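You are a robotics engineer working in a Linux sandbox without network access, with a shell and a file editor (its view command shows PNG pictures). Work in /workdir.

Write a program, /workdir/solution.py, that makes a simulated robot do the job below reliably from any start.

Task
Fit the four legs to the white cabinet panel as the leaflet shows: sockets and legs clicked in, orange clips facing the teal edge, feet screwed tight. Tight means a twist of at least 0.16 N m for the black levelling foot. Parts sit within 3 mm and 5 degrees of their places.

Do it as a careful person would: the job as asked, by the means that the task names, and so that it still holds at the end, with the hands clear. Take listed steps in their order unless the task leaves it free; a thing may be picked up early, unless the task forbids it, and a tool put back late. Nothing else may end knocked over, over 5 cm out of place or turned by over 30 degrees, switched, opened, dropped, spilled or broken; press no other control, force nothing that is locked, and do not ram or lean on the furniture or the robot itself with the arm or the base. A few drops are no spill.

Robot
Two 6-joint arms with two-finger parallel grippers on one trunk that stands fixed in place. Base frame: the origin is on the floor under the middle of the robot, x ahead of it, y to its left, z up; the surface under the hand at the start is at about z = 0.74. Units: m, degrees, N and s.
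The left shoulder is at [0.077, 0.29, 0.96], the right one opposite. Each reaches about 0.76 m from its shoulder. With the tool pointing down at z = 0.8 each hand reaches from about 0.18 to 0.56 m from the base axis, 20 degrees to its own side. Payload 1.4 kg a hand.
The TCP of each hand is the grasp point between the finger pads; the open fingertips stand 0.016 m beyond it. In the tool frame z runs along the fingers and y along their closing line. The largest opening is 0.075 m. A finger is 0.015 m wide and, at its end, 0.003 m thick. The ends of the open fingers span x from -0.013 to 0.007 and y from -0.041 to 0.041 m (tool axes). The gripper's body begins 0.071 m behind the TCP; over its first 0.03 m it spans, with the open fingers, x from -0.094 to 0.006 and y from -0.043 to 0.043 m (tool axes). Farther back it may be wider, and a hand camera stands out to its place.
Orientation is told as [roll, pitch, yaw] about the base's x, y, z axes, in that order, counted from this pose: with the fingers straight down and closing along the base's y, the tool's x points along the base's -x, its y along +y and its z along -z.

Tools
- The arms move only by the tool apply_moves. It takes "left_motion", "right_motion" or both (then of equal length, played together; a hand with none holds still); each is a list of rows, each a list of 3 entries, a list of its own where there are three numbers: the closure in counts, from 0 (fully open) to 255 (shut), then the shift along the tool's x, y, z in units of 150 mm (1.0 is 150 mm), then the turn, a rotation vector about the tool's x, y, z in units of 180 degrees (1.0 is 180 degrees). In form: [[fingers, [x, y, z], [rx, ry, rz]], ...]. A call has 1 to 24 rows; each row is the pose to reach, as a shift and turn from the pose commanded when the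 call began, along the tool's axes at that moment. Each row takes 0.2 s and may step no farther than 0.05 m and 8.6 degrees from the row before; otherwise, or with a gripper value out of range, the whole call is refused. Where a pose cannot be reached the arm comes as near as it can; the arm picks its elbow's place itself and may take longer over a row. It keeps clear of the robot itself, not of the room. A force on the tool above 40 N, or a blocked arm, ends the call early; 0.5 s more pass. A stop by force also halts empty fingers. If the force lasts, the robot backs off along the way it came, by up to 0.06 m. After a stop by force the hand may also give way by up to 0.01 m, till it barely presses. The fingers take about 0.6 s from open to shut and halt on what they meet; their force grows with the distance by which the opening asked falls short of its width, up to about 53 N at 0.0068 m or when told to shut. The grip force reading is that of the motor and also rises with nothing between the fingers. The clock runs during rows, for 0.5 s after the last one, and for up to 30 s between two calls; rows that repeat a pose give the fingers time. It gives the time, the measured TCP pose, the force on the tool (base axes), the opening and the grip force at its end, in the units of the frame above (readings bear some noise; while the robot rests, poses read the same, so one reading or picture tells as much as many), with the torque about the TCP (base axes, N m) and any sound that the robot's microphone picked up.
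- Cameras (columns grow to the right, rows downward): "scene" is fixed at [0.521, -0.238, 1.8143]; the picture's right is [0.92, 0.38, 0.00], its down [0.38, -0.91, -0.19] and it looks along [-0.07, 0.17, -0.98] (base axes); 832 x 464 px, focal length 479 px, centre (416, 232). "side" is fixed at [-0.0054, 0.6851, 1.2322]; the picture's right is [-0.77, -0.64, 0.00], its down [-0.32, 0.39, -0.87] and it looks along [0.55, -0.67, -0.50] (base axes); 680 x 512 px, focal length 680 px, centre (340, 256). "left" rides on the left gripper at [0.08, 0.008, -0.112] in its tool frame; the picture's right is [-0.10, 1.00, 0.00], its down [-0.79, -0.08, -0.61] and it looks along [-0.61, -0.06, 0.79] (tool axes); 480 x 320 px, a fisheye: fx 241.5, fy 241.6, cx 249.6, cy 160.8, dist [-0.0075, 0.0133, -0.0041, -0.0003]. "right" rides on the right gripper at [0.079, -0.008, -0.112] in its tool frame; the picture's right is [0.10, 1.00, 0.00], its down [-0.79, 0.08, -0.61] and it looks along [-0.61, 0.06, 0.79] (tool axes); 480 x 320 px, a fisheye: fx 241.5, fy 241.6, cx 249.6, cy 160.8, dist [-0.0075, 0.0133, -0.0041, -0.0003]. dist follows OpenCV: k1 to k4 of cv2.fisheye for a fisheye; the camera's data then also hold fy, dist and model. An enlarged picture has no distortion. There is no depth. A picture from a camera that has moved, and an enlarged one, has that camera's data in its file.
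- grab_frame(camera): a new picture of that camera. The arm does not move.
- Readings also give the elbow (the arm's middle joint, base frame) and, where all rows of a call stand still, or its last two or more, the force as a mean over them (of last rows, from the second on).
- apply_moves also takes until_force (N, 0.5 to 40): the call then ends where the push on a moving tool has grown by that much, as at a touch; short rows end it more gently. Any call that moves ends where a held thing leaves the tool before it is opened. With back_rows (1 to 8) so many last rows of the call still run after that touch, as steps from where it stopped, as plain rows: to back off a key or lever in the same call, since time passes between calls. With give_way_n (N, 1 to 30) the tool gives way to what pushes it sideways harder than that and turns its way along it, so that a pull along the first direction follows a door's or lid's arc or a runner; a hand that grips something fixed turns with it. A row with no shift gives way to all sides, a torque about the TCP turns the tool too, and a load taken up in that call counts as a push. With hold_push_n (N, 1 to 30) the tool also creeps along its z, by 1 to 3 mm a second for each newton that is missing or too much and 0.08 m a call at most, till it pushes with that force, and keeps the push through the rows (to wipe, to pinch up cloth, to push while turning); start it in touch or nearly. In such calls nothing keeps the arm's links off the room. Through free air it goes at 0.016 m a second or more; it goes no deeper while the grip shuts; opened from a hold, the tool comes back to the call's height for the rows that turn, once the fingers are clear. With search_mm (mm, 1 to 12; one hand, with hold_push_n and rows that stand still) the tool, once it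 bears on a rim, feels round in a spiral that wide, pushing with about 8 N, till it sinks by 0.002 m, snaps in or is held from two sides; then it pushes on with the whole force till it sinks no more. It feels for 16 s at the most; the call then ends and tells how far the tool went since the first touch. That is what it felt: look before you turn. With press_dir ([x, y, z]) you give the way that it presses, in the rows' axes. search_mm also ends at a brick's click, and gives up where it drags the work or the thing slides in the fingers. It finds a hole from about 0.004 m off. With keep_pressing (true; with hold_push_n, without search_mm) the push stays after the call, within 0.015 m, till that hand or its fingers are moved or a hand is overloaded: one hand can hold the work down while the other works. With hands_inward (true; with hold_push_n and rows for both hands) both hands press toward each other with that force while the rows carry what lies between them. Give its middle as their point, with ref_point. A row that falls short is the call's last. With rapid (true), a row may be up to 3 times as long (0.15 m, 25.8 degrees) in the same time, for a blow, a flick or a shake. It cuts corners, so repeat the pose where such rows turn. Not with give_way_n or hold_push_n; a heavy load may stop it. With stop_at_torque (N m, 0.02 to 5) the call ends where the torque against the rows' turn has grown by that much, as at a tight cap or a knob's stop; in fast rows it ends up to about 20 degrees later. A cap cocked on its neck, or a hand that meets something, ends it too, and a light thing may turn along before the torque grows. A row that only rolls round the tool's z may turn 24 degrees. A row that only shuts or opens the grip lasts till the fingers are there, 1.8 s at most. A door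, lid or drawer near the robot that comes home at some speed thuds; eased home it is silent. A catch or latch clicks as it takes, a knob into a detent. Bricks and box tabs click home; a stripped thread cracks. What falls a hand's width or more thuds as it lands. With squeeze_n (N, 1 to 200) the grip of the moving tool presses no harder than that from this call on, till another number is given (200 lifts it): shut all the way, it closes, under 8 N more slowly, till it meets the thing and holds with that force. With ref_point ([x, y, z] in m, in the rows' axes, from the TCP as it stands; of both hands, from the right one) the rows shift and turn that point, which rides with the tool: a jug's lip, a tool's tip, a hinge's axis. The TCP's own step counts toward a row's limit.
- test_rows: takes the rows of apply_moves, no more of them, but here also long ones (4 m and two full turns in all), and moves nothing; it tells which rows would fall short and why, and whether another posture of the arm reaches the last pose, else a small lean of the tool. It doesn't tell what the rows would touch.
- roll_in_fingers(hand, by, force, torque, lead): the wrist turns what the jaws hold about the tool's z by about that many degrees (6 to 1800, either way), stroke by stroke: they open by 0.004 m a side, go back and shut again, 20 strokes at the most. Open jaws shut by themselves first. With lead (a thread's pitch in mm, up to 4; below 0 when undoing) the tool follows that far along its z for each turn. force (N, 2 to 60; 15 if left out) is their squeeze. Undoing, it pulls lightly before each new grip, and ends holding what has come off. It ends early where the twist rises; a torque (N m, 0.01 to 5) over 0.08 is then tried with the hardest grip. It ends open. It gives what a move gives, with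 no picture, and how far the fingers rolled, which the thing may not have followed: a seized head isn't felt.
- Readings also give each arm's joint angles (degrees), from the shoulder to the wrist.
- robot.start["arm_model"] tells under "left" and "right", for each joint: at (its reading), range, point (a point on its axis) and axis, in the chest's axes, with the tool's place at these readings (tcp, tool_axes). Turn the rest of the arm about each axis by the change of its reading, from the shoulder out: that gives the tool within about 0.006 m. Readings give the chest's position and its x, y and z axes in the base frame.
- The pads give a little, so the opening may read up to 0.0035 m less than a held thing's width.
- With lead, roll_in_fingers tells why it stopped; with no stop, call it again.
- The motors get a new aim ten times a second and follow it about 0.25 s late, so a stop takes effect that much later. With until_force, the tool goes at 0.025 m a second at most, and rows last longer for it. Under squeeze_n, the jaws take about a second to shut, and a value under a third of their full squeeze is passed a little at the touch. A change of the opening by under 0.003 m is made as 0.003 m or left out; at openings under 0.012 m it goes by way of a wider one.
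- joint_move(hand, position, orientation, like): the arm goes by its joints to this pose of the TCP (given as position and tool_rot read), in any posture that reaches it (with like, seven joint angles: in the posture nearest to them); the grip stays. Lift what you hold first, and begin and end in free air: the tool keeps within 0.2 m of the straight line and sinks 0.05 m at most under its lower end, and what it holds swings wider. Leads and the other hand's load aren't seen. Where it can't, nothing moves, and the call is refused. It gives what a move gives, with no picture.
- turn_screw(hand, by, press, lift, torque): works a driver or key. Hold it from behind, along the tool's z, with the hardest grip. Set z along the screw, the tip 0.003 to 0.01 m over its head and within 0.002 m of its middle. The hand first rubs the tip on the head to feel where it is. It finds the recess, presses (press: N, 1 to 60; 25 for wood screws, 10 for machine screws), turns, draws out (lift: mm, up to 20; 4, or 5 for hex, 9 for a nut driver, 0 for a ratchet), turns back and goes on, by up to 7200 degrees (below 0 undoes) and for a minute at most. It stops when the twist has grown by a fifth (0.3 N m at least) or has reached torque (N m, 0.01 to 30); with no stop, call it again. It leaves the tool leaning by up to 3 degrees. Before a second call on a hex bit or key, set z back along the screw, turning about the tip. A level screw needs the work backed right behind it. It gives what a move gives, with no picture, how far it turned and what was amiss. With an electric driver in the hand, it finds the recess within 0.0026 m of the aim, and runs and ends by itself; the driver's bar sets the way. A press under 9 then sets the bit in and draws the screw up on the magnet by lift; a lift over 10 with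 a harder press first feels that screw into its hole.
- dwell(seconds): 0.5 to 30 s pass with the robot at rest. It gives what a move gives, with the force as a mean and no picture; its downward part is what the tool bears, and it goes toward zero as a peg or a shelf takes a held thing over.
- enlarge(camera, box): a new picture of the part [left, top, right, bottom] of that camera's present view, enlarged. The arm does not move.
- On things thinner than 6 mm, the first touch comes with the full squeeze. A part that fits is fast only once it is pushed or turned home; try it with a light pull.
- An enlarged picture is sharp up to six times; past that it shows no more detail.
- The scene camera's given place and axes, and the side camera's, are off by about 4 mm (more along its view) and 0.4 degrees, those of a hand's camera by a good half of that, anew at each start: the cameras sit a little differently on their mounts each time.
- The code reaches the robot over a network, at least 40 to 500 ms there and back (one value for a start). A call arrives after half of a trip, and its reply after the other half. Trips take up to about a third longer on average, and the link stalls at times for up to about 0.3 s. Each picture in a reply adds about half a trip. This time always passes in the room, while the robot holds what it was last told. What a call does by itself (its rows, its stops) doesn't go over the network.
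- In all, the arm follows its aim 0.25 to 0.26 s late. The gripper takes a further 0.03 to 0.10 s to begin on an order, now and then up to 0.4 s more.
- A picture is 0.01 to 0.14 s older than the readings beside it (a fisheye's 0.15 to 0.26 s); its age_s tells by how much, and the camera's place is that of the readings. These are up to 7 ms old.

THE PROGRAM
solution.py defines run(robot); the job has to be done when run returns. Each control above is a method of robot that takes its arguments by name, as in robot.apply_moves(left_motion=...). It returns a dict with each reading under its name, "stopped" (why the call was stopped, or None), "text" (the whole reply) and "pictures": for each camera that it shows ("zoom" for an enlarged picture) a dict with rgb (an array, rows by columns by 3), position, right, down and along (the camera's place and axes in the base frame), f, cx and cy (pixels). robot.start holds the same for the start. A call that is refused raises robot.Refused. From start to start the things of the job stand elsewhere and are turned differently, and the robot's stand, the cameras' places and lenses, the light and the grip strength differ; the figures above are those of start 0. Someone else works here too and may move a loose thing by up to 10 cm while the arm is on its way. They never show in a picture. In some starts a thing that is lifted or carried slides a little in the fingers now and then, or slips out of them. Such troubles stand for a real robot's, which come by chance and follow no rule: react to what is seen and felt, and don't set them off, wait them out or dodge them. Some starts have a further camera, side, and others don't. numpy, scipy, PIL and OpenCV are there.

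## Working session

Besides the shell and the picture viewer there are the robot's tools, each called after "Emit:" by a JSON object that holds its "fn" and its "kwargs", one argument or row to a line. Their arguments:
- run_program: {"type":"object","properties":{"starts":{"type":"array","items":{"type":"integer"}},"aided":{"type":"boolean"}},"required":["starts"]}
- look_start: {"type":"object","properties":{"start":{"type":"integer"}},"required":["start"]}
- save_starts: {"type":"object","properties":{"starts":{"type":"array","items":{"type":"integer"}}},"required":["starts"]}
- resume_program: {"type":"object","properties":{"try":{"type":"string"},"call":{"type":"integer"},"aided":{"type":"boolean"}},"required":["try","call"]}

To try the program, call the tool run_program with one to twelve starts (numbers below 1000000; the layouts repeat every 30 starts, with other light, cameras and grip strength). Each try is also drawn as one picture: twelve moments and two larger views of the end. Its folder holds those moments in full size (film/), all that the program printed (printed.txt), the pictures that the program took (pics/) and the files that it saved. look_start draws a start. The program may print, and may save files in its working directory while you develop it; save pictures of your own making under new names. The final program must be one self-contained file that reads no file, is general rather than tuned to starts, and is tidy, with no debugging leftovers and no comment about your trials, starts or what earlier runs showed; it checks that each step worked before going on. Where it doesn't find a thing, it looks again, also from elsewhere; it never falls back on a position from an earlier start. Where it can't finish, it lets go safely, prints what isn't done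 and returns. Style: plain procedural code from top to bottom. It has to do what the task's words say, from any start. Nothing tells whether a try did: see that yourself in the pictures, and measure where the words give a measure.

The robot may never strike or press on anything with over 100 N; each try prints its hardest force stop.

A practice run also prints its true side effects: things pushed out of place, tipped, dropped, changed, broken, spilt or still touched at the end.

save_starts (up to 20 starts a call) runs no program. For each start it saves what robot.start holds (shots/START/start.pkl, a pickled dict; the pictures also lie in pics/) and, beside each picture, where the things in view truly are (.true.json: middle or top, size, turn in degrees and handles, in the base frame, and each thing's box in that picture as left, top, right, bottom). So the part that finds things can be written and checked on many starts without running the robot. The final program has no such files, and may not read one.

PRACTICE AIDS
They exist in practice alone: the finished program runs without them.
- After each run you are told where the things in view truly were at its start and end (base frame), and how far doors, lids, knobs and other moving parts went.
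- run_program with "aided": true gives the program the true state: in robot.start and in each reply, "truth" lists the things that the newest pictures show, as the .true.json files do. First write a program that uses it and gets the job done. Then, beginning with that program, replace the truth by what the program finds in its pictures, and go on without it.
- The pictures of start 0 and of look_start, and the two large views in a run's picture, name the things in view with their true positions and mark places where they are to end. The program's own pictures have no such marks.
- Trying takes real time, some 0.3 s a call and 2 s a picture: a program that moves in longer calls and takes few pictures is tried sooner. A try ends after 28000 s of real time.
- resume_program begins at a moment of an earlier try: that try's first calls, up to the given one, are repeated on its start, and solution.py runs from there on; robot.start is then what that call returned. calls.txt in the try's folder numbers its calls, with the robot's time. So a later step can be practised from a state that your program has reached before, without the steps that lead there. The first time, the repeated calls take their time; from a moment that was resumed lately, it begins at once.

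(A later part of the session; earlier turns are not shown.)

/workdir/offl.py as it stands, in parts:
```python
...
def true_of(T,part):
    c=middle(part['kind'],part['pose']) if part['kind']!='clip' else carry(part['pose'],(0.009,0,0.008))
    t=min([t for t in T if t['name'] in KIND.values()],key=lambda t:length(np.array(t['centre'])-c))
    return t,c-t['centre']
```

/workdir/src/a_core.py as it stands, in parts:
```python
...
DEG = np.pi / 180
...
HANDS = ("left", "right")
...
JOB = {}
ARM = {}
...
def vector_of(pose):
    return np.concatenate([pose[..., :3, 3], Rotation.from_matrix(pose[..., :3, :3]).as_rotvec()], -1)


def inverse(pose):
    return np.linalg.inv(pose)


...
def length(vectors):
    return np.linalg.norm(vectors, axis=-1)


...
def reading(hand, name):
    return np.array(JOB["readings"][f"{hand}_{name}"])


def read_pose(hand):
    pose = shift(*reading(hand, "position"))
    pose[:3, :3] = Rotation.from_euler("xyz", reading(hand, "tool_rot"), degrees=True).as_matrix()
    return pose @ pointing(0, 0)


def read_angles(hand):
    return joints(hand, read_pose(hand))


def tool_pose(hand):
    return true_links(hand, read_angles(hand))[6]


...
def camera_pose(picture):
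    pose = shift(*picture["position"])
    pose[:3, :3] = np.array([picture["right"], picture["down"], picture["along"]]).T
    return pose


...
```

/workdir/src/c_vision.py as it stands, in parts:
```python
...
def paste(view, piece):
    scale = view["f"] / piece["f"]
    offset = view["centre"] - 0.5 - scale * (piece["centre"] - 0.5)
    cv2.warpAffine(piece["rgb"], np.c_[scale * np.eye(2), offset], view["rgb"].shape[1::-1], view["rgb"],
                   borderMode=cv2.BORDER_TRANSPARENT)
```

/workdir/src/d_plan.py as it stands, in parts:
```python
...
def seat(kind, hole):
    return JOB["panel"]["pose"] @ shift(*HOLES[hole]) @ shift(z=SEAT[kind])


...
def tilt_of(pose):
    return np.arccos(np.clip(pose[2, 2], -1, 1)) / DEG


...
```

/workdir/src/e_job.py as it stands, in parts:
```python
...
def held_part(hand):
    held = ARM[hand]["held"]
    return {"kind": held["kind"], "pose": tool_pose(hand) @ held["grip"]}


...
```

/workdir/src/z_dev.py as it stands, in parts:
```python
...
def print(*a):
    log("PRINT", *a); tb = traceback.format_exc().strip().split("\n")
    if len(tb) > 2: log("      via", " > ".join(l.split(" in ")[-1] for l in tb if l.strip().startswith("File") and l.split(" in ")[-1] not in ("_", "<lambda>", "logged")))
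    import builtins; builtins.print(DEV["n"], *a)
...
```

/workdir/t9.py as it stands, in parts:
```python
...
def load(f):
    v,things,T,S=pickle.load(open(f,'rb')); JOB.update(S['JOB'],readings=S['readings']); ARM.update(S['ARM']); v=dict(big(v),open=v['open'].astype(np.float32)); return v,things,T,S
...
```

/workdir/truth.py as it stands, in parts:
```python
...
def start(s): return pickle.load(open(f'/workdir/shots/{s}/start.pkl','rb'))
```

```bash
cd /workdir; ls runs | tail -8; grep -v "   push\|dwell" runs/027_start0/log.txt | cut -c1-190
```

```text
022_start0
023_start0
024_start0
025_start0
026_start0
027_start0
027_start3
027_start4
5 STEP () t 4
12 survey cffffllllssss panel [458.7 -32.9] 179.8 off [ 3.7 -2.8  0. ]
12 STEP ('left',) t 16
33 calibrate left [1.8 0.5 1.1 1.4 1.1 1.1 1.  1.1 1.5 0.6]
33 STEP ('right',) t 36
121 calibrate right [1.2 0.8 0.9 0.9 1.2 1.2 0.5 0.6 1.  2.2]
121 STEP ('socket', 0) t 90
121  plan left 0.5 [425.9 188.7 765. ] tilt 2 
126   look_at share 1.00 found 113 moved [ 0.1 -0.5  0.4] 2deg err[1.3 0.  1.4] tilt 0/0
133   shut 0.0426 tilt 23
136   in_hand share 1.00 found 69 moved [-0.2 -0.5 -0.7] [ 0.2  2.9 -0.1] err[1.  1.1 1.8] tilt 3/0
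138   in_hand share 1.00 found 69 moved [-0.3  0.   0.3] [ 0.  -0.1 -0. ] err[-0.2 -2.7  1.4] tilt 0/3
139   at_hole share 1.00 found 82 moved [ 0.5 -2.7 -0.3] [ 0.1  0.1 -0. ]
142   enters True [-2.3  0.6 -5.6] tilt 25
145    !  ['heard: snap']
146   seated [0.  1.8 0.8]
148 STEP ('socket', 1) t 120
148  plan right 0.3 [ 442.9 -249.7  765.8] tilt 1 
153   look_at share 1.00 found 99 moved [-1.1  0.3  0.6] 1deg err[-1.9  0.4  2.4] tilt 2/0
159   shut 0.0423 tilt 2
162   in_hand share 1.00 found 61 moved [-0.2  1.8  0.9] [-0.7  1.4 -0.1] err[-1.6  1.5  1.6] tilt 0/0
164   in_hand share 1.00 found 61 moved [-0.2 -0.4 -0. ] [ 0.1 -0.1 -0. ] err[-1.   1.3  0.8] tilt 0/0
165   at_hole share 1.00 found 43 moved [ 0.   0.8 -0.3] [0.1 0.1 0.1]
170   enters True [ 0.2 -0.5 -6. ] tilt 1
173    !  ['heard: snap']
174   seated [-0.2  0.2  0.5]
176 STEP ('socket', 2) t 157
176  plan right 0.8 [ 586.8 -245.9  761.5] tilt 27 
185   look_at share 0.99 found 121 moved [ 1.2 -0.9  0.1] 3deg err[ 0.3 -1.   1.6] tilt 30/29
192   shut 0.0426 tilt 15
202   in_hand share 0.90 found 80 moved [ 1.8  0.4 -1.2] [ 0.   0.3 -0. ] err[-1.3  0.6  2.6] tilt 30/29
204   in_hand share 0.90 found 80 moved [ 0.8  0.7 -0.3] [-0.2 -0.8  0.2] err[-3.4  0.8  1.6] tilt 1/1
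205   at_hole share 1.00 found 114 moved [-1.4  0.1  0.7] [ 0.1 -0.3 -0.2]
211   enters True [-2.6  0.2 -5.6] tilt 44
214    !  ['heard: snap']
215   seated [-1.9  0.3  1.8]
217 STEP ('socket', 3) t 202
217  plan left 1.2 [578.3 197.9 761.2] tilt 27 
222   look_at share 0.95 found 121 moved [ 3.6 -0.9  0.2] 3deg err[ 5.2 -1.2  1.4] tilt 30/29
229   shut 0.042 tilt 23
232   in_hand share 0.88 found 94 moved [-0.   0.  -1.5] [-1.3  0.2  1.7] err[ 2.7 -2.3  1.3] tilt 30/29
235   in_hand share 0.85 found 129 moved [ 0.2 -0.3  3.1] [-0.3  1.7  0.5] err[-4.3  0.3 -0.7] tilt 2/1
236   at_hole share 1.00 found 94 moved [-3.6  1.   0.4] [-0.1  0.3 -0.2]
240   enters True [ 0.5  1.8 -9.4] tilt 55
242    !  ['heard: snap']
243   seated [ 0.4 -0.1 -0.6]
245 STEP ('leg', 0) t 242
245  plan left 1.2 [307.  319.5 754.7] tilt 89 
248   look_at share 0.80 found 123 moved [5.3 3.  1.1] 2deg err[ 6.6  4.3 -0.2] tilt 90/90
252   shut 0.0311 tilt 23
255   in_hand share 1.00 found 64 moved [ 0.3 -0.7 -0.7] [0.2 0.8 0.6] err[6.2 3.2 0.9] tilt 90/90
258   in_hand share 0.71 found 52 moved [-4.7 -1.2 -2.4] [  0.  -15.2   0. ] err[-5.2 -4.7 -7.3] tilt 16/1
259   at_hole share 0.00 found 0 moved [0. 0. 0.] [ 0.  0. -0.]
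259 PRINT Setback: the panel is not where it was.
259       via persist > fit_part > insert > look_at_hole
264   in_hand share 0.97 found 66 moved [5.3 1.  4.4] [-0.2 14.1 -0.6] err[-3.2 -0.8 -3.1] tilt 76/75
280 survey cffffllll panel [458.6 -32.8] 179.6 off [ 3.6 -2.8  0. ]
280 STEP ('leg', 0) t 284
280  plan left 1.5 [308.  192.1 755.4] tilt 90 
282   look_at share 0.88 found 132 moved [ 3.3  1.2 -0.9] 0deg err[ 3.7  2.  -1.5] tilt 89/90
289   shut 0.0311 tilt 14
292   in_hand share 0.92 found 95 moved [-0.8 -0.  -0.6] [-0.3  1.5  0.9] err[ 4.3  3.4 -0.8] tilt 91/90
295   in_hand share 0.93 found 96 moved [ 0.3 -0.6  0.1] [ 0.  -1.4 -0.1] err[-1.4 -2.1  0. ] tilt 1/0
296   at_hole share 1.00 found 66 moved [-3.4 -1.3 -1.2] [-0.1  0.3 -0.4] | socket 0.92 68 top [ 0.5 -1.8  0.9] tilt 0.2
301   enters False [ 0.9 -1.1 -2.4] tilt 75
307   enters False [-0.4  0.  -0.4] tilt 75
312   enters True [ 0.4 -0.3 -4.2] tilt 75
314   seated [ 1.1 -0.8  6.2]
319   at_hole share 1.00 found 84 moved [-1.5 -2.3 -0.4] [-0.1  0.3 -0.2] | leg 0.94 79 top [-0.1  1.4  1. ] tilt 1.4
323    !  ['heard: snap']
325 STEP ('leg', 1) t 342
325  plan right 1.2 [ 475.8 -361.6  755. ] tilt 90 
338   look_at share 0.93 found 138 moved [ 0.2  1.6 -0.2] 1deg err[-0.6  1.8 -1.2] tilt 89/90
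342   shut 0.0311 tilt 14
352   in_hand share 0.96 found 93 moved [ 0.8 -0.3 -0.5] [-0.2  1.3  0.8] err[-1.2  2.4  0.4] tilt 91/90
361   in_hand share 0.87 found 87 moved [0.8 1.  1.8] [ 0.  -0.2 -0.2] err[-2.8  1.2  0.2] tilt 1/1
369   at_hole share 1.00 found 51 moved [-1.8  0.7 -1.3] [-0.   0.2 -0.1] | socket 0.90 75 top [2.7 0.6 1.5] tilt 0.5
374   enters False [-1.2  0.9 -1. ] tilt 76
379   enters False [ 1.3 -1.7 -1.9] tilt 76
383   enters False [ 0.2 -0.1 -1.4] tilt 76
387   enters True [-0.8  0.2 -6.2] tilt 76
389   seated [ 0.6 -0.7 10.8]
394   at_hole share 1.00 found 41 moved [-1.2  1.5 -0.5] [-0. -0.  0.] | leg 0.98 82 top [ 0.6 -1.1  1.6] tilt 1.6
399    !  ['heard: snap']
401 STEP ('leg', 2) t 423
401  plan right 1.4 [ 342.2 -400.8  755.1] tilt 89 
411   look_at share 1.00 found 138 moved [-0.1 -0.4 -0. ] 1deg err[-1.5 -0.4 -1. ] tilt 90/90
415   shut 0.0311 tilt 16
425   in_hand share 0.92 found 92 moved [ 0.4  0.5 -1.5] [ 0.1  0.1 -0.3] err[-0.5  1.8  0.4] tilt 89/89
435   in_hand share 0.94 found 97 moved [ 1.3 -0.3  1.9] [ 0.  -1.8 -0. ] err[-1.5  0.3  0.1] tilt 1/1
443   at_hole share 1.00 found 53 moved [-0.3 -0.9 -0.8] [ 0.1  0.1 -0.1] | socket 0.82 67 top [2.4 0.9 1.7] tilt 0.7
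446   enters True [-1.3  0.2 -4.3] tilt 73
448   seated [-0.1  0.9  7.3]
456   at_hole share 1.00 found 103 moved [-2.1 -0.4  0.4] [-0.1  0.  -0.1] | leg 0.79 42 top [ 0.5 -0.4  3. ] tilt 1.1
462    !  ['heard: snap']
464 STEP ('leg', 3) t 486
464 END t 486
```

```bash
cd /workdir; grep -v "   push\|dwell" runs/027_start3/log.txt | cut -c1-190 | sed -n '18,200p'
```

```text
155  plan left 0.5 [390.6 297.1 761. ] tilt 3 
161   look_at share 0.94 found 93 moved [-0.9  1.5  2.3] 3deg err[-3.1  1.4  3.3] tilt 1/0
168   shut 0.043 tilt 0
171   in_hand share 1.00 found 65 moved [ 0.3 -0.2 -0.2] [-0.4 -0.2 -0. ] err[-2.6  1.9  3.5] tilt 1/2
174   in_hand share 1.00 found 63 moved [0.2 0.4 0. ] [-0.6  0.2 -0.1] err[ 1.5 -0.4  1.8] tilt 0/1
175   at_hole share 1.00 found 48 moved [ 1.9 -0.4  0.2] [ 0.  -0.1 -0.1]
179   enters True [-0.8  0.9 -6.5] tilt 1
181    !  ['heard: snap']
182   seated [-0.4  0.9  1.6]
184 STEP ('socket', 3) t 157
184  plan left 0.8 [669.4 335.8 761.7] tilt 0 
186   look_at share 1.00 found 118 moved [0.1 1.8 1. ] 0deg err[-2.3  3.3  2.7] tilt 0/0
192   shut 0.0427 tilt 30
195   in_hand share 1.00 found 76 moved [ 0.3 -0.2 -0.6] [-0.   2.6  0. ] err[-2.4  4.1  4.8] tilt 2/1
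197   in_hand share 0.95 found 72 moved [ 0.1 -0.2 -0.2] [ 0.1 -0.1 -0.1] err[-1.2 -0.4  1.5] tilt 1/1
198   at_hole share 1.00 found 109 moved [-0.5  0.1  0.1] [ 0.  -0.2  0.1]
206   enters False [ 0.7 -2.5  1. ] tilt 33
213   enters False [ 0.9 -2.   0.8] tilt 33
219   enters True [-2.   1.1 -6.8] tilt 33
221    !  ['heard: snap']
222   seated [-1.1 -0.7  1.5]
224 STEP ('socket', 2) t 205
224 PRINT Setback: no socket can be reached.
224       via persist > fit_part > choose
236 survey cffffllls panel [482.2  24.7] 178.3 off [1.2 4.8 0. ]
236 STEP ('socket', 2) t 218
236  plan left 14.3 [ 388.5 -195.3  765.9] tilt 111 stage [440.   80.6]
241   look_at share 0.49 found 47 moved [-12.4  -3.1  -0.7] 7deg err[-10.1  -2.3   5.1] tilt 112/29
241 PRINT Setback: the socket is not where it was.
241       via persist > fit_part > pick > look_at
253 survey cfffffllls panel [482.2  24.7] 178.3 off [1.2 4.8 0. ]
253 STEP ('socket', 2) t 241
253  plan left 3.5 [ 387.6 -196.9  761.1] tilt 28 
256   look_at share 0.87 found 86 moved [0.1 3.9 0.8] 5deg err[1.4 3.2 1.9] tilt 30/29
260   shut 0.0423 tilt 31
263   in_hand share 0.96 found 70 moved [ 0.5 -0.6  0.2] [ 0.2 -1.8 -0.1] err[-0.7  1.6  2.2] tilt 29/29
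265   in_hand share 0.95 found 70 moved [ 0.3  0.1 -0.3] [-0.   0.3  0. ] err[-0.2  4.1  3.1] tilt 1/2
266   at_hole share 1.00 found 98 moved [-0.   2.5  1.1] [0.  0.1 0.2]
273   enters False [ 0.5 -1.   0.9] tilt 29
276   enters True [-0.4  1.7 -4.6] tilt 29
279    !  ['heard: snap']
280   seated [-0.8  0.8  1.8]
282 STEP ('leg', 1) t 285
282  plan right 3.8 [294.3 342.8 755.8] tilt 87 
296   look_at share 0.97 found 102 moved [ 1.7  1.3 -2.1] 1deg err[-1.2  0.2 -2.3] tilt 88/90
300   shut 0.0308 tilt 42
310   in_hand share 0.91 found 34 moved [4.8 0.2 2.5] [-0.5  3.7 -0.4] err[ 1.3 -1.7 -6.7] tilt 84/90
313   in_hand share 0.72 found 43 moved [-6.3 -1.6 -0.3] [ 0.4 -7.8  0.4] err[ 2.6 -1.9 -4. ] tilt 8/7
314   at_hole share 1.00 found 33 moved [ 2.1 -1.9  0.4] [-0.1 -0.1 -0.3] | socket 1.00 13 top [0.1 0.2 0. ] tilt 0.3
318   enters True [-0.2 -1.6 -6.9] tilt 49
320   seated [-1.   0.8  3.6]
333   at_hole share 1.00 found 84 moved [-0.1  0.5 -0.3] [-0.   0.1  0.3] | leg 0.96 78 top [0.5 1.5 1.5] tilt 2.2
337    !  ['heard: snap']
339 STEP ('leg', 0) t 345
339  plan left 1.0 [382.2 381.4 755.5] tilt 87 
345   look_at share 0.82 found 113 moved [ 0.5 -0.   2.6] 2deg err[-2.5 -0.5  2. ] tilt 89/90
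350   shut 0.0308 tilt 29
353   in_hand share 0.84 found 55 moved [-1.2 -0.3  0.9] [-0.2 -0.5 -0.3] err[-0.7  0.7  2.2] tilt 89/89
356   in_hand share 0.87 found 61 moved [-3.7  0.4  1.1] [-0.1 -6.3 -0.3] err[-1.   1.  -4.7] tilt 7/1
357   at_hole share 0.93 found 9 moved [ 0.1  0.3 -0. ] [-0. -0. -0.] | socket 1.00 32 top [ 0.1 -0.3  0.2] tilt 0.6
362   enters True [-1.   0.5 -6.2] tilt 67
365   seated [ 0.1  0.9 16.7]
370   at_hole share 1.00 found 44 moved [ 0.7 -1.   0.5] [ 0.1 -0.2  0.1] | leg 0.18 16 top [-0.2  2.1  0.3] tilt 3.3
370 PRINT Setback: the leg does not stand in its place.
370       via persist > fit_part > click_in > reach_for > look_at_hole
381 survey cffffll panel [482.   24.7] 178.3 off [1.  4.8 0. ]
381 STEP ('leg', 0) t 394
383   at_hole share 1.00 found 40 moved [1.  0.1 0.9] [ 0.1 -0.2  0.2] | leg 0.07 6 top [-0.5  0.2 -0.3] tilt 1.3
383 PRINT Setback: the leg does not stand in its place.
383       via persist > fit_part > click_in > reach_for > look_at_hole
394 survey cffffll panel [482.   24.7] 178.3 off [1.  4.8 0. ]
394 STEP ('leg', 0) t 410
396   at_hole share 1.00 found 41 moved [ 1.1 -1.   0.7] [ 0.1 -0.2  0.1] | leg 0.06 5 top [ 0.5  0.7 -0.3] tilt 0.6
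396 PRINT Setback: the leg does not stand in its place.
396       via persist > fit_part > click_in > reach_for > look_at_hole
407 survey cffffll panel [482.   24.7] 178.3 off [1.  4.8 0. ]
407 STEP ('leg', 0) t 425
409   at_hole share 1.00 found 78 moved [ 0.4 -0.3  0. ] [-0.   0.1  0. ] | leg 0.00 0 top [ 0.1 -0.2  0.2] tilt 0.3
409 PRINT Setback: the leg does not stand in its place.
409       via persist > fit_part > click_in > reach_for > look_at_hole
420 survey cffffll panel [482.   24.7] 178.3 off [1.  4.8 0. ]
420 STEP ('leg', 0) t 440
420 END t 440
```

```bash
cd /workdir; grep -v "   push\|dwell" runs/027_start4/log.txt | cut -c1-190 | sed -n '1,200p' | tail -48; python sheet.py v/a.png 3 0.6 runs/027_start0/z_0255_hand.jpg runs/027_start0/z_0258_hand.jpg runs/027_start0/z_0259_hole.jpg runs/027_start3/z_0353_hand.jpg runs/027_start3/z_0356_hand.jpg runs/027_start3/z_0357_hole.jpg runs/027_start3/z_0310_hand.jpg runs/027_start3/z_0313_hand.jpg runs/027_start3/z_0314_hole.jpg; cat sheet.py
```

```text
209   look_at share 0.97 found 106 moved [ 1.8 -1.6 -0.5] 2deg err[ 0.8 -2.2  0.7] tilt 29/29
212   shut 0.0422 tilt 39
222   in_hand share 0.92 found 63 moved [ 0.2  0.4 -0.3] [ 0.   3.3 -0. ] err[-0.8 -1.1  1. ] tilt 27/29
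231   in_hand share 0.91 found 65 moved [ 2.  -0.3 -0.1] [-0.2  0.5  0. ] err[-1.2 -1.4  1.6] tilt 1/3
239   at_hole share 1.00 found 107 moved [ 1.1 -1.7 -0.4] [ 0.1 -0.2 -0.1]
245   enters True [-2.5 -1.6 -4.7] tilt 19
247    !  ['heard: snap']
248   seated [-2.  -0.4  2.7]
250 STEP ('socket', 2) t 249
250  plan right 0.8 [ 649.9 -225.4  760.3] tilt 2 
259   look_at share 0.93 found 108 moved [-1.7 -1.6  0.7] 1deg err[-0.8 -1.2  1. ] tilt 0/0
264   shut 0.043 tilt 30
274   in_hand share 1.00 found 72 moved [-0.1  0.6 -1.1] [-0.1  2.3  0.1] err[-0.6 -2.5  2.1] tilt 2/0
283   in_hand share 0.92 found 65 moved [-0.1 -0.1 -1.7] [-0.2 -6.2  0.1] err[-1.3 -1.   2.5] tilt 6/2
291   at_hole share 1.00 found 101 moved [ 1.5 -1.8 -0.7] [-0.1 -0.1 -0.1]
297   enters True [-1.3 -1.  -5. ] tilt 26
302    ! stopped in row 11 (right hand): the arm was blocked; the commanded pose is now the measured one ['heard: snap']
303   seated [-2.4  0.2  3.9]
306 STEP ('leg', 1) t 339
306  plan right 1.3 [ 343.3 -227.7  755. ] tilt 89 
316   look_at share 0.96 found 142 moved [-1.5 -0.4  0.8] 1deg err[-0.3 -1.3 -0.2] tilt 89/90
325   shut 0.0311 tilt 16
335   in_hand share 0.93 found 84 moved [-0.6  0.5 -0.8] [ 0.1  1.6 -0.4] err[0.2 0.1 0.7] tilt 90/90
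344   in_hand share 0.87 found 80 moved [-0.3 -0.4  2.2] [ 0.  -2.5 -0. ] err[ 1.5  0.8 -0.1] tilt 2/3
352   at_hole share 1.00 found 113 moved [0.6 0.9 1. ] [-0.4 -0.1 -0.1] | socket 0.81 98 top [-0.4  3.4 -0.1] tilt 0.7
362   enters False [-0.6 -1.2 -1.8] tilt 72
372   enters False [-0.3 -0.8 -2. ] tilt 72
382   enters False [-1.  -0.3 -1.6] tilt 72
392   enters False [-0.2 -1.6 -2.1] tilt 72
400   enters False [-0.5 -1.4 -1.6] tilt 72
410   enters False [-2.1 -1.1 -1.6] tilt 72
420   enters False [-1.4 -0.3 -2. ] tilt 72
433   in_hand share 0.81 found 76 moved [ 3.9  0.9 -3.6] [-0.1 -2.9  0.3] err[-1.5 -1.3 -2.1] tilt 1/6
441   at_hole share 1.00 found 66 moved [ 0.2 -1.1  0.6] [-0.2  0.   0.3] | socket 0.97 91 top [1.2 0.5 1.1] tilt 1.2
445 PRINT Setback: the right hand is held up.
445       via persist > fit_part > insert > enters > steer
447 PRINT Setback: there is no place to put the leg down.
447       via persist > recover > put_down
449 PRINT Setback: there is no place to put the leg down.
449       via persist > recover > put_down
451 PRINT Setback: there is no place to put the leg down.
451       via persist > recover > put_down
453 PRINT Setback: there is no place to put the leg down.
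453       via persist > recover > put_down
455 PRINT Setback: there is no place to put the leg down.
455       via persist > recover > put_down
455 STEP () t 532
455 END t 532
import sys
from PIL import Image, ImageDraw
def sheet(files, out, cols, scale=1.0, labels=None):
    ims=[Image.open(f).convert('RGB') if isinstance(f,str) else Image.fromarray(f) for f in files]
    w=int(max(i.width for i in ims)*scale); h=int(max(i.height for i in ims)*scale)
    rows=(len(ims)+cols-1)//cols
    S=Image.new('RGB',(w*cols,h*rows))
    for k,i in enumerate(ims):
        i=i.resize((int(i.width*scale),int(i.height*scale)),Image.LANCZOS)
        d=ImageDraw.Draw(i); t=labels[k] if labels else (files[k][-40:] if isinstance(files[k],str) else str(k))
        d.rectangle((0,0,6*len(t)+4,12),fill=(0,0,0)); d.text((2,0),t,fill=(255,255,0))
        S.paste(i,((k%cols)*w,(k//cols)*h))
    S.save(out)
if __name__=='__main__':
    sheet(sys.argv[4:],sys.argv[1],int(sys.argv[2]),float(sys.argv[3]))
```

View /workdir/v/a.png

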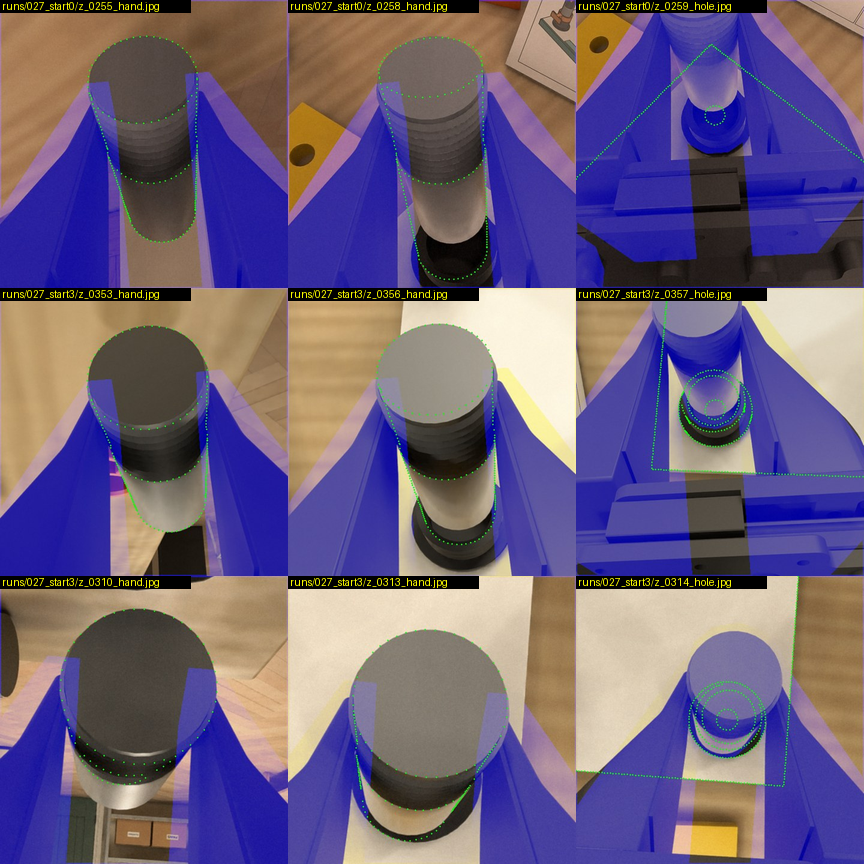

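```bash
cd /workdir; python sheet.py v/a.png 3 0.7 runs/027_start4/z_0344_hand.jpg runs/027_start4/z_0352_hole.jpg runs/027_start4/z_0433_hand.jpg runs/027_start4/z_0441_hole.jpg runs/027_start0/z_0369_hole.jpg runs/027_start0/z_0443_hole.jpg; cat t9.py; sed -n '/^352/,/^446/p' runs/027_start4/log.txt | grep -v dwell | cut -c1-150
```

```text
exec(open('/workdir/offl.py').read())
np.set_printoptions(precision=1)
def load(f):
    v,things,T,S=pickle.load(open(f,'rb')); JOB.update(S['JOB'],readings=S['readings']); ARM.update(S['ARM']); v=dict(big(v),open=v['open'].astype(np.float32)); return v,things,T,S
if __name__=='__main__':
  for f,hole,H in (('025_start0/z_0069',0,(530,75)),('025_start0/z_0111',0,(530,75)),('025_start0/z_0230',0,(530,75)),('025_start0/z_0268',1,(530,-135)),('020_start0/z_0145',2,(380,75)),('020_start0/z_0246',3,(380,-135))):
    v,things,T,S=load(f'runs/{f}_hole.pkl'); hand=[h for h in HANDS if ARM[h]['held']][0]
    part=held_part(hand); hide(v,[]); r=fit(v,'socket',part['pose'],(0.01,0.01,0.01,0.2,0.2,0.2),(0.003,0.002,0.001,0.001))
    t,_=true_of(T,part); true=np.array(t['centre'])*1000-(*H,758); c=middle('socket',r['pose']); ray=unit(c-v['pose'][:3,3])
    hide(v,[part]+JOB['loose']+JOB['fitted']); p=fit(v,'panel',things[-1]['pose'],(0.02,0.02,0.02,0.1,0.1,0.1),(0.003,0.002,0.001,0.001))
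    h0=carry(things[-1]['pose'],HOLES[hole]); h1=carry(p['pose'],HOLES[hole])
    print(f,'ray',ray,'same pic vs hand pic',(c-middle('socket',part['pose']))*1000,'rel err',(c-h0)*1000-true,'free panel',(h1-h0)*1000, vector_of(p['pose']@inverse(JOB['panel']['pose']))[3:]/DEG)
352   at_hole share 1.00 found 113 moved [0.6 0.9 1. ] [-0.4 -0.1 -0.1] | socket 0.81 98 top [-0.4  3.4 -0.1] tilt 0.7
360    push 2.5 [-2.4 -0.3 -1.2]
362   enters False [-0.6 -1.2 -1.8] tilt 72
370    push 2.5 [-1.2 -0.3 -1.2]
372   enters False [-0.3 -0.8 -2. ] tilt 72
380    push 2.5 [-2.   0.1 -1.2]
382   enters False [-1.  -0.3 -1.6] tilt 72
390    push 2.5 [-2.3 -0.4 -1.8]
392   enters False [-0.2 -1.6 -2.1] tilt 72
398    push 2.5 [-0.9 -0.3 -1.1]
400   enters False [-0.5 -1.4 -1.6] tilt 72
408    push 2.5 [-3.  -0.4 -1.2]
410   enters False [-2.1 -1.1 -1.6] tilt 72
418    push 2.5 [-2.3  0.1 -1.4]
420   enters False [-1.4 -0.3 -2. ] tilt 72
433   in_hand share 0.81 found 76 moved [ 3.9  0.9 -3.6] [-0.1 -2.9  0.3] err[-1.5 -1.3 -2.1] tilt 1/6
441   at_hole share 1.00 found 66 moved [ 0.2 -1.1  0.6] [-0.2  0.   0.3] | socket 0.97 91 top [1.2 0.5 1.1] tilt 1.2
445 PRINT Setback: the right hand is held up.
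445       via persist > fit_part > insert > enters > steer
447 PRINT Setback: there is no place to put the leg down.
447       via persist > recover > put_down
449 PRINT Setback: there is no place to put the leg down.
449       via persist > recover > put_down
451 PRINT Setback: there is no place to put the leg down.
451       via persist > recover > put_down
453 PRINT Setback: there is no place to put the leg down.
453       via persist > recover > put_down
455 PRINT Setback: there is no place to put the leg down.
455       via persist > recover > put_down
455 STEP () t 532
455 END t 532
```

View /workdir/v/a.png

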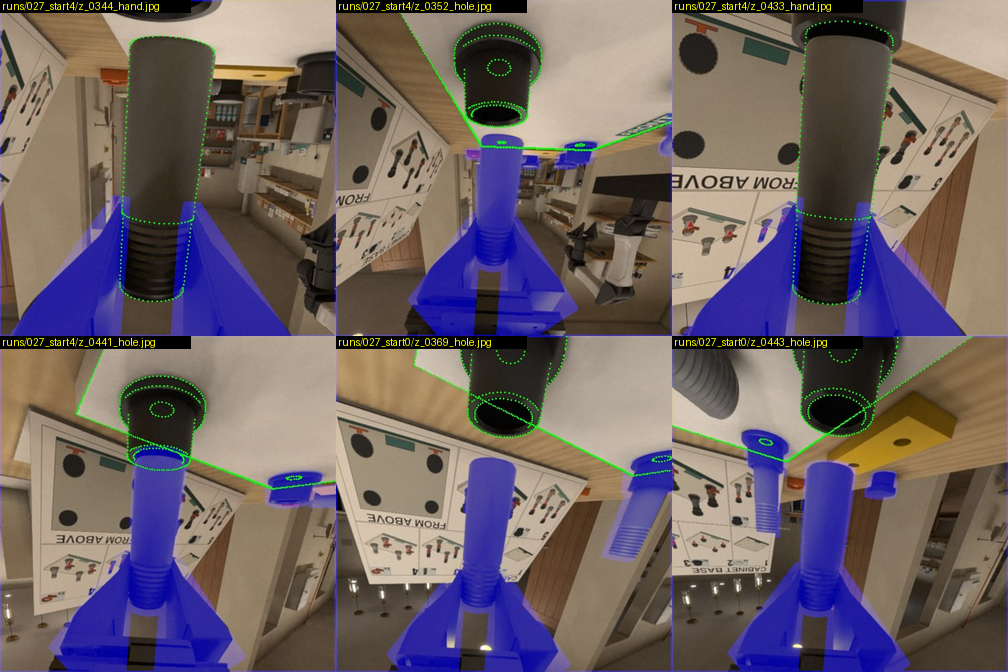

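```bash
cd /workdir; cat offl.py; sed -n '418,446p' runs/027_start4/calls.txt | cut -c1-200; python - <<'E'
exec(open('t9.py').read().split("if __name__")[0])
for n in ('0344_hand','0352_hole','0433_hand','0441_hole'):
    v,things,T,S=load(f'runs/027_start4/z_{n}.pkl'); h='right'
    p=held_part(h); print(n,'leg end',(p['pose'][:3,3]-seat('leg',1)[:3,3])*1000,'tilt',tilt_of(p['pose']),'q',read_angles(h)/DEG,'lag',(ARM[h]['aim']-read_angles(h))/DEG, reading(h,'wrist_force'))
    t,_=true_of(T,p); print('   ',t['centre'],t.get('tilt'), [ (x['centre'],x.get('tilt')) for x in T if 'panel' in x['name']])
E
```

```text
import pickle,glob,sys,time
from sheet import sheet
for f in sorted(glob.glob('/workdir/src/[a-y]_*.py')): exec(open(f).read())
np.set_printoptions(precision=4,suppress=True,linewidth=150)
def big(v): return dict({k:x for k,x in v.items() if k not in('grey','panel','clip','open')},rgb=v['rgb'].astype(np.float32))
def draw(view,things,im=None,col=(0,255,0),sc=1):
    im=np.ascontiguousarray(view['rgb'].astype(np.uint8)) if im is None else im
    for t in things:
        if t['kind'] in HEIGHT or t['kind']=='panel':
            for p in visible_edges(view,t['kind'],t['pose'],0.003)[1]*sc: cv2.circle(im,(int(p[0]),int(p[1])),0,col,-1)
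            if t['kind']=='leg': p=project(view,carry(t['pose'],(0,0,0.085)))*sc; cv2.circle(im,(int(p[0]),int(p[1])),3,(255,0,0),-1)
        elif t['kind'] in BOXES:
            cv2.polylines(im,[(project(view,carry(t['pose'],top_corners(t['kind'])))*sc).astype(np.int32)],True,(0,255,255),1)
    return im
KIND={'socket':'black leg socket','leg':'grey cabinet leg','clip':'orange plinth clip','foot':'black levelling foot'}
def mosaic(D):
    whole=big(D['whole']); zoom=D['tiles'][0]['f']/whole['f']
    view = {"rgb": cv2.resize(whole["rgb"], None, fx=zoom, fy=zoom), "pose": whole["pose"], "f": whole["f"] * zoom, "centre": whole["centre"] * zoom, "hidden": []}
    for t in D['tiles']: paste(view,big(t))
    return view
def true_of(T,part):
    c=middle(part['kind'],part['pose']) if part['kind']!='clip' else carry(part['pose'],(0.009,0,0.008))
    t=min([t for t in T if t['name'] in KIND.values()],key=lambda t:length(np.array(t['centre'])-c))
    return t,c-t['centre']
418 609.3 s apply_moves
419 610.7 s apply_moves
420 611.9 s apply_moves
421 613.4 s apply_moves
422 614.8 s apply_moves
423 616.2 s apply_moves
424 617.6 s apply_moves
425 621.8 s apply_moves
426 622.1 s enlarge
427 624.0 s dwell
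428 624.3 s enlarge
429 626.1 s dwell
430 626.4 s enlarge
431 628.3 s dwell
432 628.6 s enlarge
433 630.5 s dwell
434 630.8 s enlarge
435 632.7 s dwell
436 633.0 s enlarge
437 634.9 s dwell
438 635.1 s enlarge
439 637.1 s dwell
440 637.4 s enlarge
441 639.3 s dwell
442 640.5 s apply_moves
443 641.7 s apply_moves
444 642.8 s apply_moves
445 644.1 s apply_moves
446 645.3 s apply_moves
0344_hand leg end [-3.9  0.3 37.9] tilt 2.47348278102516 q [  7.7  61.7  54.2  42.8 -70.4 -61.3] lag [-0.1 -2.9  3.7 -5.1 -1.4  1.7] [-3.5  0.6  0.4]
    [0.573, -0.086, 0.851] 3 [([0.491, 0.013, 0.749], 0)]
0352_hole leg end [-3.8  0.2 37.9] tilt 2.4732993168765067 q [  7.7  61.8  54.1  42.9 -70.4 -61.3] lag [-0.1 -2.9  3.8 -5.2 -1.4  1.8] [-0.6  0.  -0.2]
    [0.573, -0.086, 0.851] 3 [([0.491, 0.013, 0.749], 0)]
0433_hand leg end [-10.3  -7.3  27. ] tilt 1.1713337731852822 q [ 18.4  36.2 112.5 -35.3 -14.2  -2.9] lag [ 0.3 -2.   0.8 -2.9  0.4  1.1] [ 2.7  0.4 -0.9]
    [0.569, -0.091, 0.842] 6 [([0.491, 0.013, 0.749], 0)]
0441_hole leg end [-10.4  -7.2  27.2] tilt 1.1715503312153328 q [ 18.5  36.2 112.5 -35.3 -14.2  -2.8] lag [ 0.3 -1.9  0.8 -3.   0.4  1.1] [ 2.1  0.3 -1.5]
    [0.569, -0.091, 0.842] 6 [([0.491, 0.013, 0.749], 0)]
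```

```bash
cd /workdir; python - <<'E'
exec(open('t9.py').read().split("if __name__")[0])
np.set_printoptions(precision=2)
for s in (0,3,4):
  for f in sorted(glob.glob(f'runs/027_start{s}/z_*.pkl'))[::3]:
    v,things,T,S=load(f)
    h=min(HANDS,key=lambda h:length(tool_pose(h)[:3,3]-v['pose'][:3,3]))
    print(f[-22:],h,vector_of(v['on_camera'])[:3]*1000, (ARM[h]['aim']-read_angles(h))/DEG)
  for h in HANDS: print(h,ARM[h]['camera'][:3,3]*1000)
E
head -8 runs/027_start0/calls.txt; cat start0/pics/000_right.json
```

```text
7_start0/z_0126_at.pkl left [-0.45 -0.43 -0.34] [-0.52 -0.   -0.21 -0.01 -0.2  -0.45]
start0/z_0139_hole.pkl left [-0.13 -0.33  0.03] [ 0.1   0.07 -0.02 -0.1  -0.25 -0.11]
start0/z_0164_hand.pkl right [-0.43  0.31  0.19] [ 0.19  0.3  -0.89  0.38  0.06  0.28]
start0/z_0202_hand.pkl right [-1.14  0.58  0.5 ] [ 0.   -0.61  0.21  0.11  0.06 -0.38]
7_start0/z_0222_at.pkl left [ 0.8  -0.    0.17] [-0.26  0.72 -0.76 -0.19 -0.54 -0.45]
start0/z_0236_hole.pkl left [-0.44 -0.08 -0.47] [-0.2  -0.02  0.43 -0.53  0.18  0.26]
start0/z_0258_hand.pkl left [-0.59 -0.18  0.26] [-0.19 -0.3   0.7  -0.45 -0.47  0.33]
7_start0/z_0282_at.pkl left [-0.06 -0.24 -0.1 ] [-0.13  0.43 -0.29 -0.14  0.3  -0.24]
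start0/z_0296_hole.pkl left [-0.26 -0.16 -0.39] [-0.09  0.13 -0.06 -0.38  0.52  0.35]
start0/z_0352_hand.pkl right [-2.3   0.44  0.12] [ 0.01 -0.51  0.03 -0.01  0.08  0.24]
start0/z_0394_hole.pkl right [-0.25  0.12  0.41] [ 0.13 -0.07  0.09  0.37  0.28  0.3 ]
start0/z_0435_hand.pkl right [-1.75 -0.63  0.74] [-0.1   0.39  0.   -0.94  0.18  0.07]
left [  79.15    8.19 -111.93]
right [  79.5    -6.39 -111.7 ]
7_start3/z_0126_at.pkl right [ 1.4   0.14 -0.56] [-0.05 -0.15  0.81 -0.51 -0.37 -0.04]
start3/z_0146_hole.pkl right [ 0.57  0.16 -0.72] [ 0.41  0.59 -0.69  0.71  0.58  0.78]
start3/z_0174_hand.pkl left [0.32 0.28 0.34] [-0.16  0.29 -0.12  0.19  0.12 -0.23]
start3/z_0195_hand.pkl left [ 0.12 -0.05  0.12] [ 0.03 -0.55 -0.16 -0.17 -0.16  0.12]
7_start3/z_0241_at.pkl left [-0.04  0.25  0.26] [ 0.03 -0.82  1.05 -0.51 -0.07  0.15]
start3/z_0265_hand.pkl left [-0.26  0.05  0.12] [ 0.24 -0.15 -0.43  0.23  0.4   0.2 ]
start3/z_0310_hand.pkl right [1.4  0.39 0.75] [-0.16 -0.75  0.23 -0.67 -0.3  -0.22]
start3/z_0333_hole.pkl right [1.72 0.21 0.44] [ 0.12 -0.76  0.69 -0.47  0.14  0.01]
start3/z_0356_hand.pkl left [ 0.42 -0.19  0.2 ] [-0.08  0.13 -0.26 -0.07  0.62 -0.12]
start3/z_0383_hole.pkl left [ 0.03 -0.19  0.08] [ 0.38  0.16  0.37 -0.67 -0.1   0.24]
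left [  79.69    7.76 -112.06]
right [  79.96   -8.36 -111.92]
7_start4/z_0134_at.pkl right [1.47 1.19 0.53] [-0.11  0.95 -1.    0.15  0.22  0.11]
start4/z_0152_hole.pkl right [ 1.06  0.29 -0.16] [ 0.17  0.89 -1.26  0.61  0.18  0.39]
start4/z_0182_hand.pkl left [-0.11 -0.01 -0.32] [ 0.06  0.35 -1.1   0.49  0.21 -0.05]
start4/z_0222_hand.pkl right [0.84 1.92 1.59] [ 0.15 -0.65 -0.03 -0.11  0.45  0.25]
7_start4/z_0259_at.pkl right [1.54 1.16 0.67] [ 0.08  0.33  0.   -0.49 -0.18 -0.29]
start4/z_0291_hole.pkl right [1.32 0.9  0.06] [-0.24 -0.21  0.64 -0.35  0.19 -0.03]
start4/z_0344_hand.pkl right [0.75 0.79 1.83] [-0.08 -2.85  3.67 -5.1  -1.37  1.72]
start4/z_0441_hole.pkl right [1.3  1.23 1.22] [ 0.31 -1.95  0.81 -2.97  0.38  1.06]
left [  79.52    7.98 -112.12]
right [  80.85   -7.92 -111.66]
1 2.1 s joint_move
2 4.2 s joint_move
3 6.8 s dwell
4 7.0 s grab_frame
5 7.2 s grab_frame
6 7.5 s grab_frame
7 9.4 s enlarge
8 9.7 s enlarge
{"position": [0.2261, -0.146, 1.0708], "right": [-0.0949, 0.9955, 0.012], "down": [0.7844, 0.0674, 0.6167], "along": [0.6131, 0.068, -0.7871], "f": 241.5, "cx": 249.6, "cy": 160.8, "fy": 241.6, "dist": [-0.0075, 0.0133, -0.0041, -0.0003], "model": "fisheye", "age_s": 0.255}
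```

```bash
cd /workdir; python - <<'E'
exec(open('offl.py').read())
np.set_printoptions(precision=2)
for d in sorted(glob.glob('shots/*/start.pkl'))[:6]:
    S=pickle.load(open(d,'rb')); JOB['readings']=S
    print(d,list(S['pictures']),*[ (inverse(read_pose(h))@camera_pose(S['pictures'][h]))[:3,3]*1000 for h in HANDS])
L=pickle.load(open('v/layouts.pkl','rb')); print(type(L), len(L)); 
k=list(L)[0] if isinstance(L,dict) else 0
print(type(L[k]), L[k].keys() if isinstance(L[k],dict) else len(L[k]))
E
cat plansim.py
```

```text
shots/0/start.pkl ['scene', 'right', 'left', 'side'] [  79.61    7.75 -111.88] [  78.4    -7.47 -111.9 ]
shots/1/start.pkl ['scene', 'right', 'left', 'side'] [  79.79    7.88 -111.81] [  80.18   -6.17 -111.48]
shots/10/start.pkl ['scene', 'right', 'left', 'side'] [  79.54    7.95 -111.88] [  78.62   -6.58 -111.68]
shots/11/start.pkl ['scene', 'right', 'left', 'side'] [  79.69    7.61 -111.79] [  80.19   -7.56 -112.  ]
shots/12/start.pkl ['scene', 'right', 'left', 'side'] [  79.03    8.33 -111.72] [  78.61   -8.62 -112.04]
shots/13/start.pkl ['scene', 'right', 'left', 'side'] [  79.49    7.62 -112.09] [  80.2    -6.8  -112.17]
<class 'dict'> 30
<class 'dict'> dict_keys(['panel', 'fixtures', 'table', 'loose'])
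from offl import *
L=pickle.load(open('v/layouts.pkl','rb'))
for s in map(int,sys.argv[1:]):
    JOB.update(L[s],fitted=[],misses=[],setbacks=0,chance=np.random.default_rng(0))
    for h in HANDS: ARM[h]={'errors':np.zeros(24)}
    out=[]; t0=time.time()
    for kind in ('socket','leg','clip','foot'):
        holes=[2,3] if kind=='clip' else range(4)
        holes=sorted(holes,key=lambda k:-min(length(seat(kind,k)[:2,3]-SHOULDER[h][:2]) for h in HANDS))
        for hole in holes:
            txt=kind[0]+':'
            for n in range(5):
                try: plan=choose(kind,hole)
                except Setback as e:
                    txt+='FAIL'+str([np.round(middle(kind,p['pose'])[:2],2).tolist() for p in JOB['loose'] if p['kind']==kind]); JOB['fitted'].append({'kind':kind,'pose':seat(kind,hole)}); break
                txt+=f"{plan['cost']:.0f}"; part=plan['part']
                if 'way' in plan: part['pose']=shift(*plan['way']*0.045)@part['pose']; txt+='D'
                elif 'spot' in plan: part['pose']=plan['spot']['pose']; txt+='>'
                else: JOB['loose']=[p for p in JOB['loose'] if p is not part]; JOB['fitted'].append({'kind':kind,'pose':seat(kind,hole)}); break
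            out.append(txt)
    print(s,' '.join(out),round(time.time()-t0),'s',flush=True)
```

```bash
cd /workdir; python - <<'E'
from PIL import Image
a=Image.open('runs/027_start3/z_0407_survey.jpg'); b=Image.open('runs/027_start0/z_0280_survey.jpg'); print(a.size,b.size)
S=Image.new('RGB',(1000,1120)); S.paste(a.resize((1000,558)),(0,0)); S.paste(b.resize((1000,558)),(0,560)); S.save('v/a.png')
E
```

```text
(1839, 1026) (1864, 1039)
```

View /workdir/v/a.png

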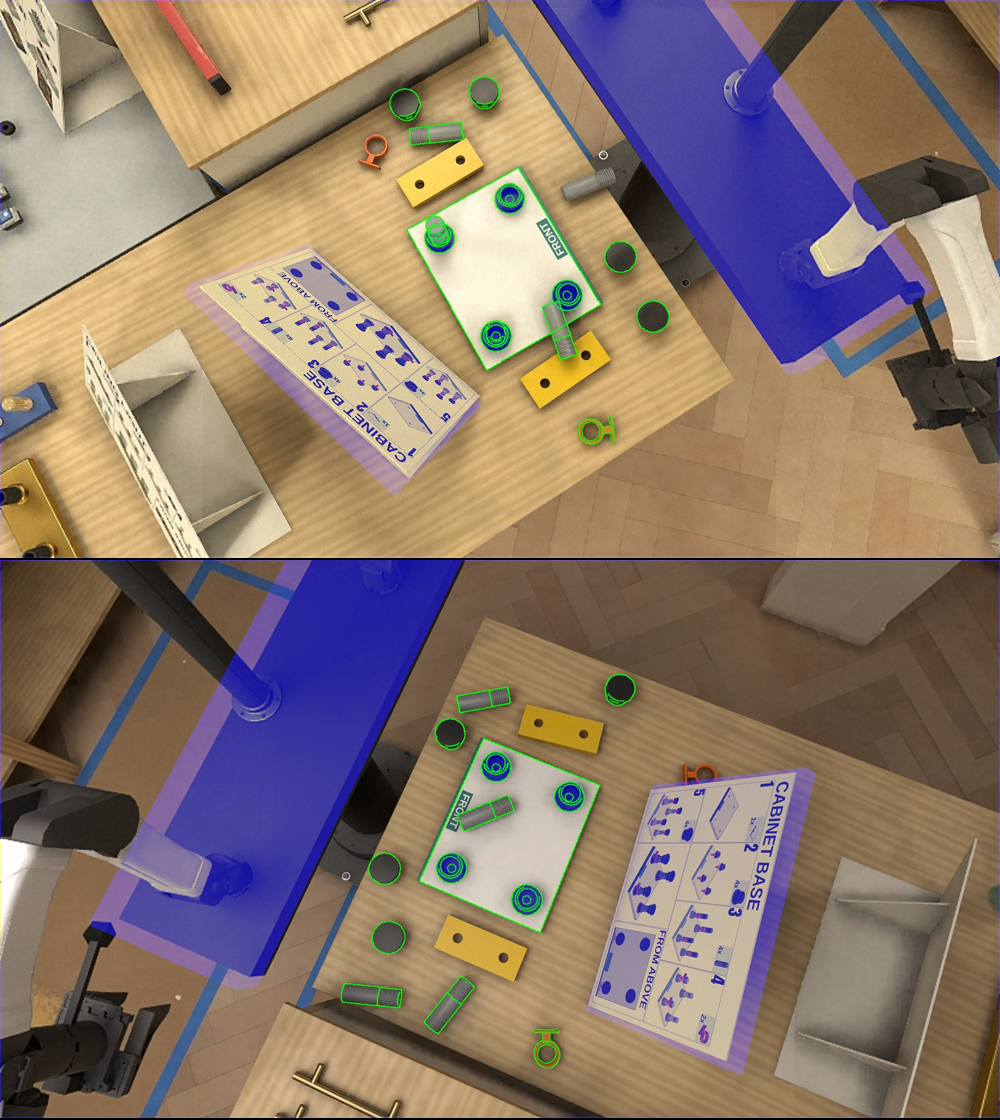

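```bash
cd /workdir; ls runs/027_start3/pics | head -30; ls runs/027_start3/pics | wc -l; cat runs/027_start3/pics/$(ls runs/027_start3/pics | grep json | sed -n 12p); head -20 runs/027_start3/calls.txt; head -18 runs/027_start3/log.txt | cut -c1-150; ls runs; cat t5.py
```

```text
000_left.json
000_left.png
000_right.json
000_right.png
000_scene.json
000_scene.png
000_side.json
000_side.png
005_left.json
005_left.png
006_right.json
006_right.png
007_scene.json
007_scene.png
008_zoom.json
008_zoom.png
009_zoom.json
009_zoom.png
010_zoom.json
010_zoom.png
011_zoom.json
011_zoom.png
012_zoom.json
012_zoom.png
013_zoom.json
013_zoom.png
017_zoom.json
017_zoom.png
020_zoom.json
020_zoom.png
294
{"position": [0.6205, 0.2398, 2.1428], "right": [-0.852, 0.5236, 0.0], "down": [0.5164, 0.8403, -0.1652], "along": [-0.0865, -0.1408, -0.9863], "f": 1401.7, "cx": 545.7, "cy": -41.8, "age_s": 0.124}1 1.9 s joint_move
2 4.0 s joint_move
3 6.5 s dwell
4 6.6 s grab_frame
5 6.7 s grab_frame
6 6.8 s grab_frame
7 8.7 s enlarge
8 8.8 s enlarge
9 9.0 s enlarge
10 9.1 s enlarge
11 9.2 s enlarge
12 9.3 s enlarge
13 15.2 s apply_moves
14 19.8 s apply_moves
15 19.9 s enlarge
16 25.1 s apply_moves
17 25.1 s enlarge
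18 29.7 s apply_moves
19 29.7 s enlarge
20 31.7 s apply_moves
3    dwell
5 STEP () t 4
12 survey cfffflllsss panel [481.7  25.2] 178.0 off [0.7 4.3 0. ]
12 STEP ('left',) t 15
33 calibrate left [0.4 0.3 1.  1.3 0.4 0.9 0.8 0.4 1.6 0.8]
33 STEP ('right',) t 38
39    dwell
41    dwell
43    dwell
45    dwell
48    dwell
50    dwell
54    dwell
56    dwell
58    dwell
60    dwell
63    dwell
65    dwell
003_start0
004_start0
004_start11
005_start0
006_start0
007_start0
008_start0
009_start0
010_start0
011_start0
012_start0
013_start0
014_start0
015_start0
016_start0
017_start30
018_start37
019_start34
019_start35
019_start43
019_start44
019_start49
019_start50
019_start53
019_start59
020_start0
021_start0
022_start0
023_start0
024_start0
025_start0
026_start0
027_start0
027_start3
027_start4
from offl import *
ims=[]
for s,idx in ((37,None),(34,None)):
    D=pickle.load(open(glob.glob(f'runs/01[89]_start{s}/data.pkl')[0],'rb')); v=big(D['whole'])
    p=find_panel(v); JOB['panel']=p; JOB['fixtures']=F=find_fixtures(v)
    m=mosaic(D); hide(m,[]); 
    p=fit(m,'panel',p['pose'],(0.005,0.005,0.01,0.003,0.003,0.05),(0.003,0.002,0.001,0.001))
    lift=PANEL_TOP-p['pose'][2,3]; m['pose']=shift(z=lift)@m['pose']; p['pose']=level(p['pose'],PANEL_TOP); JOB['panel']=p
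    T=[t for t in D['truth'] if 'panel' in t['name']][0]; off=carry(p['pose'],(0.003,0,0))-T['centre']; off[2]=0
    for t in [t for t in D['truth'] if 'socket' in t['name'] and 'rack' not in t['name']]+[t for t in D['truth'] if 'cabinet leg' in t['name']][:1+(s==37)]:
        kind='socket' if 'socket' in t['name'] else 'leg'
        part=match(m,kind,np.array(t['centre'])+off,0.012,(0.005,0.005,0.0015,0.06,0.06,0.2))
        _,px,n,o=visible_edges(m,kind,part['pose'],0.002); c=project(m,middle(kind,part['pose'])).astype(int)-50
        st=np.max([edge_steps(m,kind,(px+d*n)[:,None],n,o,1.0)[:,0] for d in (-.5,0,.5)],0)
        tone=tones(m,kind)[0][c[1]:c[1]+100,c[0]:c[0]+100]
        im=cv2.resize(np.clip(m['rgb'][c[1]:c[1]+100,c[0]:c[0]+100]*1.5,0,255).astype(np.uint8),None,fx=3,fy=3,interpolation=cv2.INTER_CUBIC)
        for a,oo,ss in zip((px-c)*3,o,st): cv2.circle(im,(int(a[0]),int(a[1])),1 if oo else 0,((0,255,0) if ss>20 else (255,0,0)) if oo else (0,200,255),-1)
        ims.append(im); print(s,t['tilt'],round(tilt_of(part['pose'])),round(part['share'],2),round(part['merit']),round(part['bias'],2))
sheet(ims,'v/a.png',6,0.9)
```

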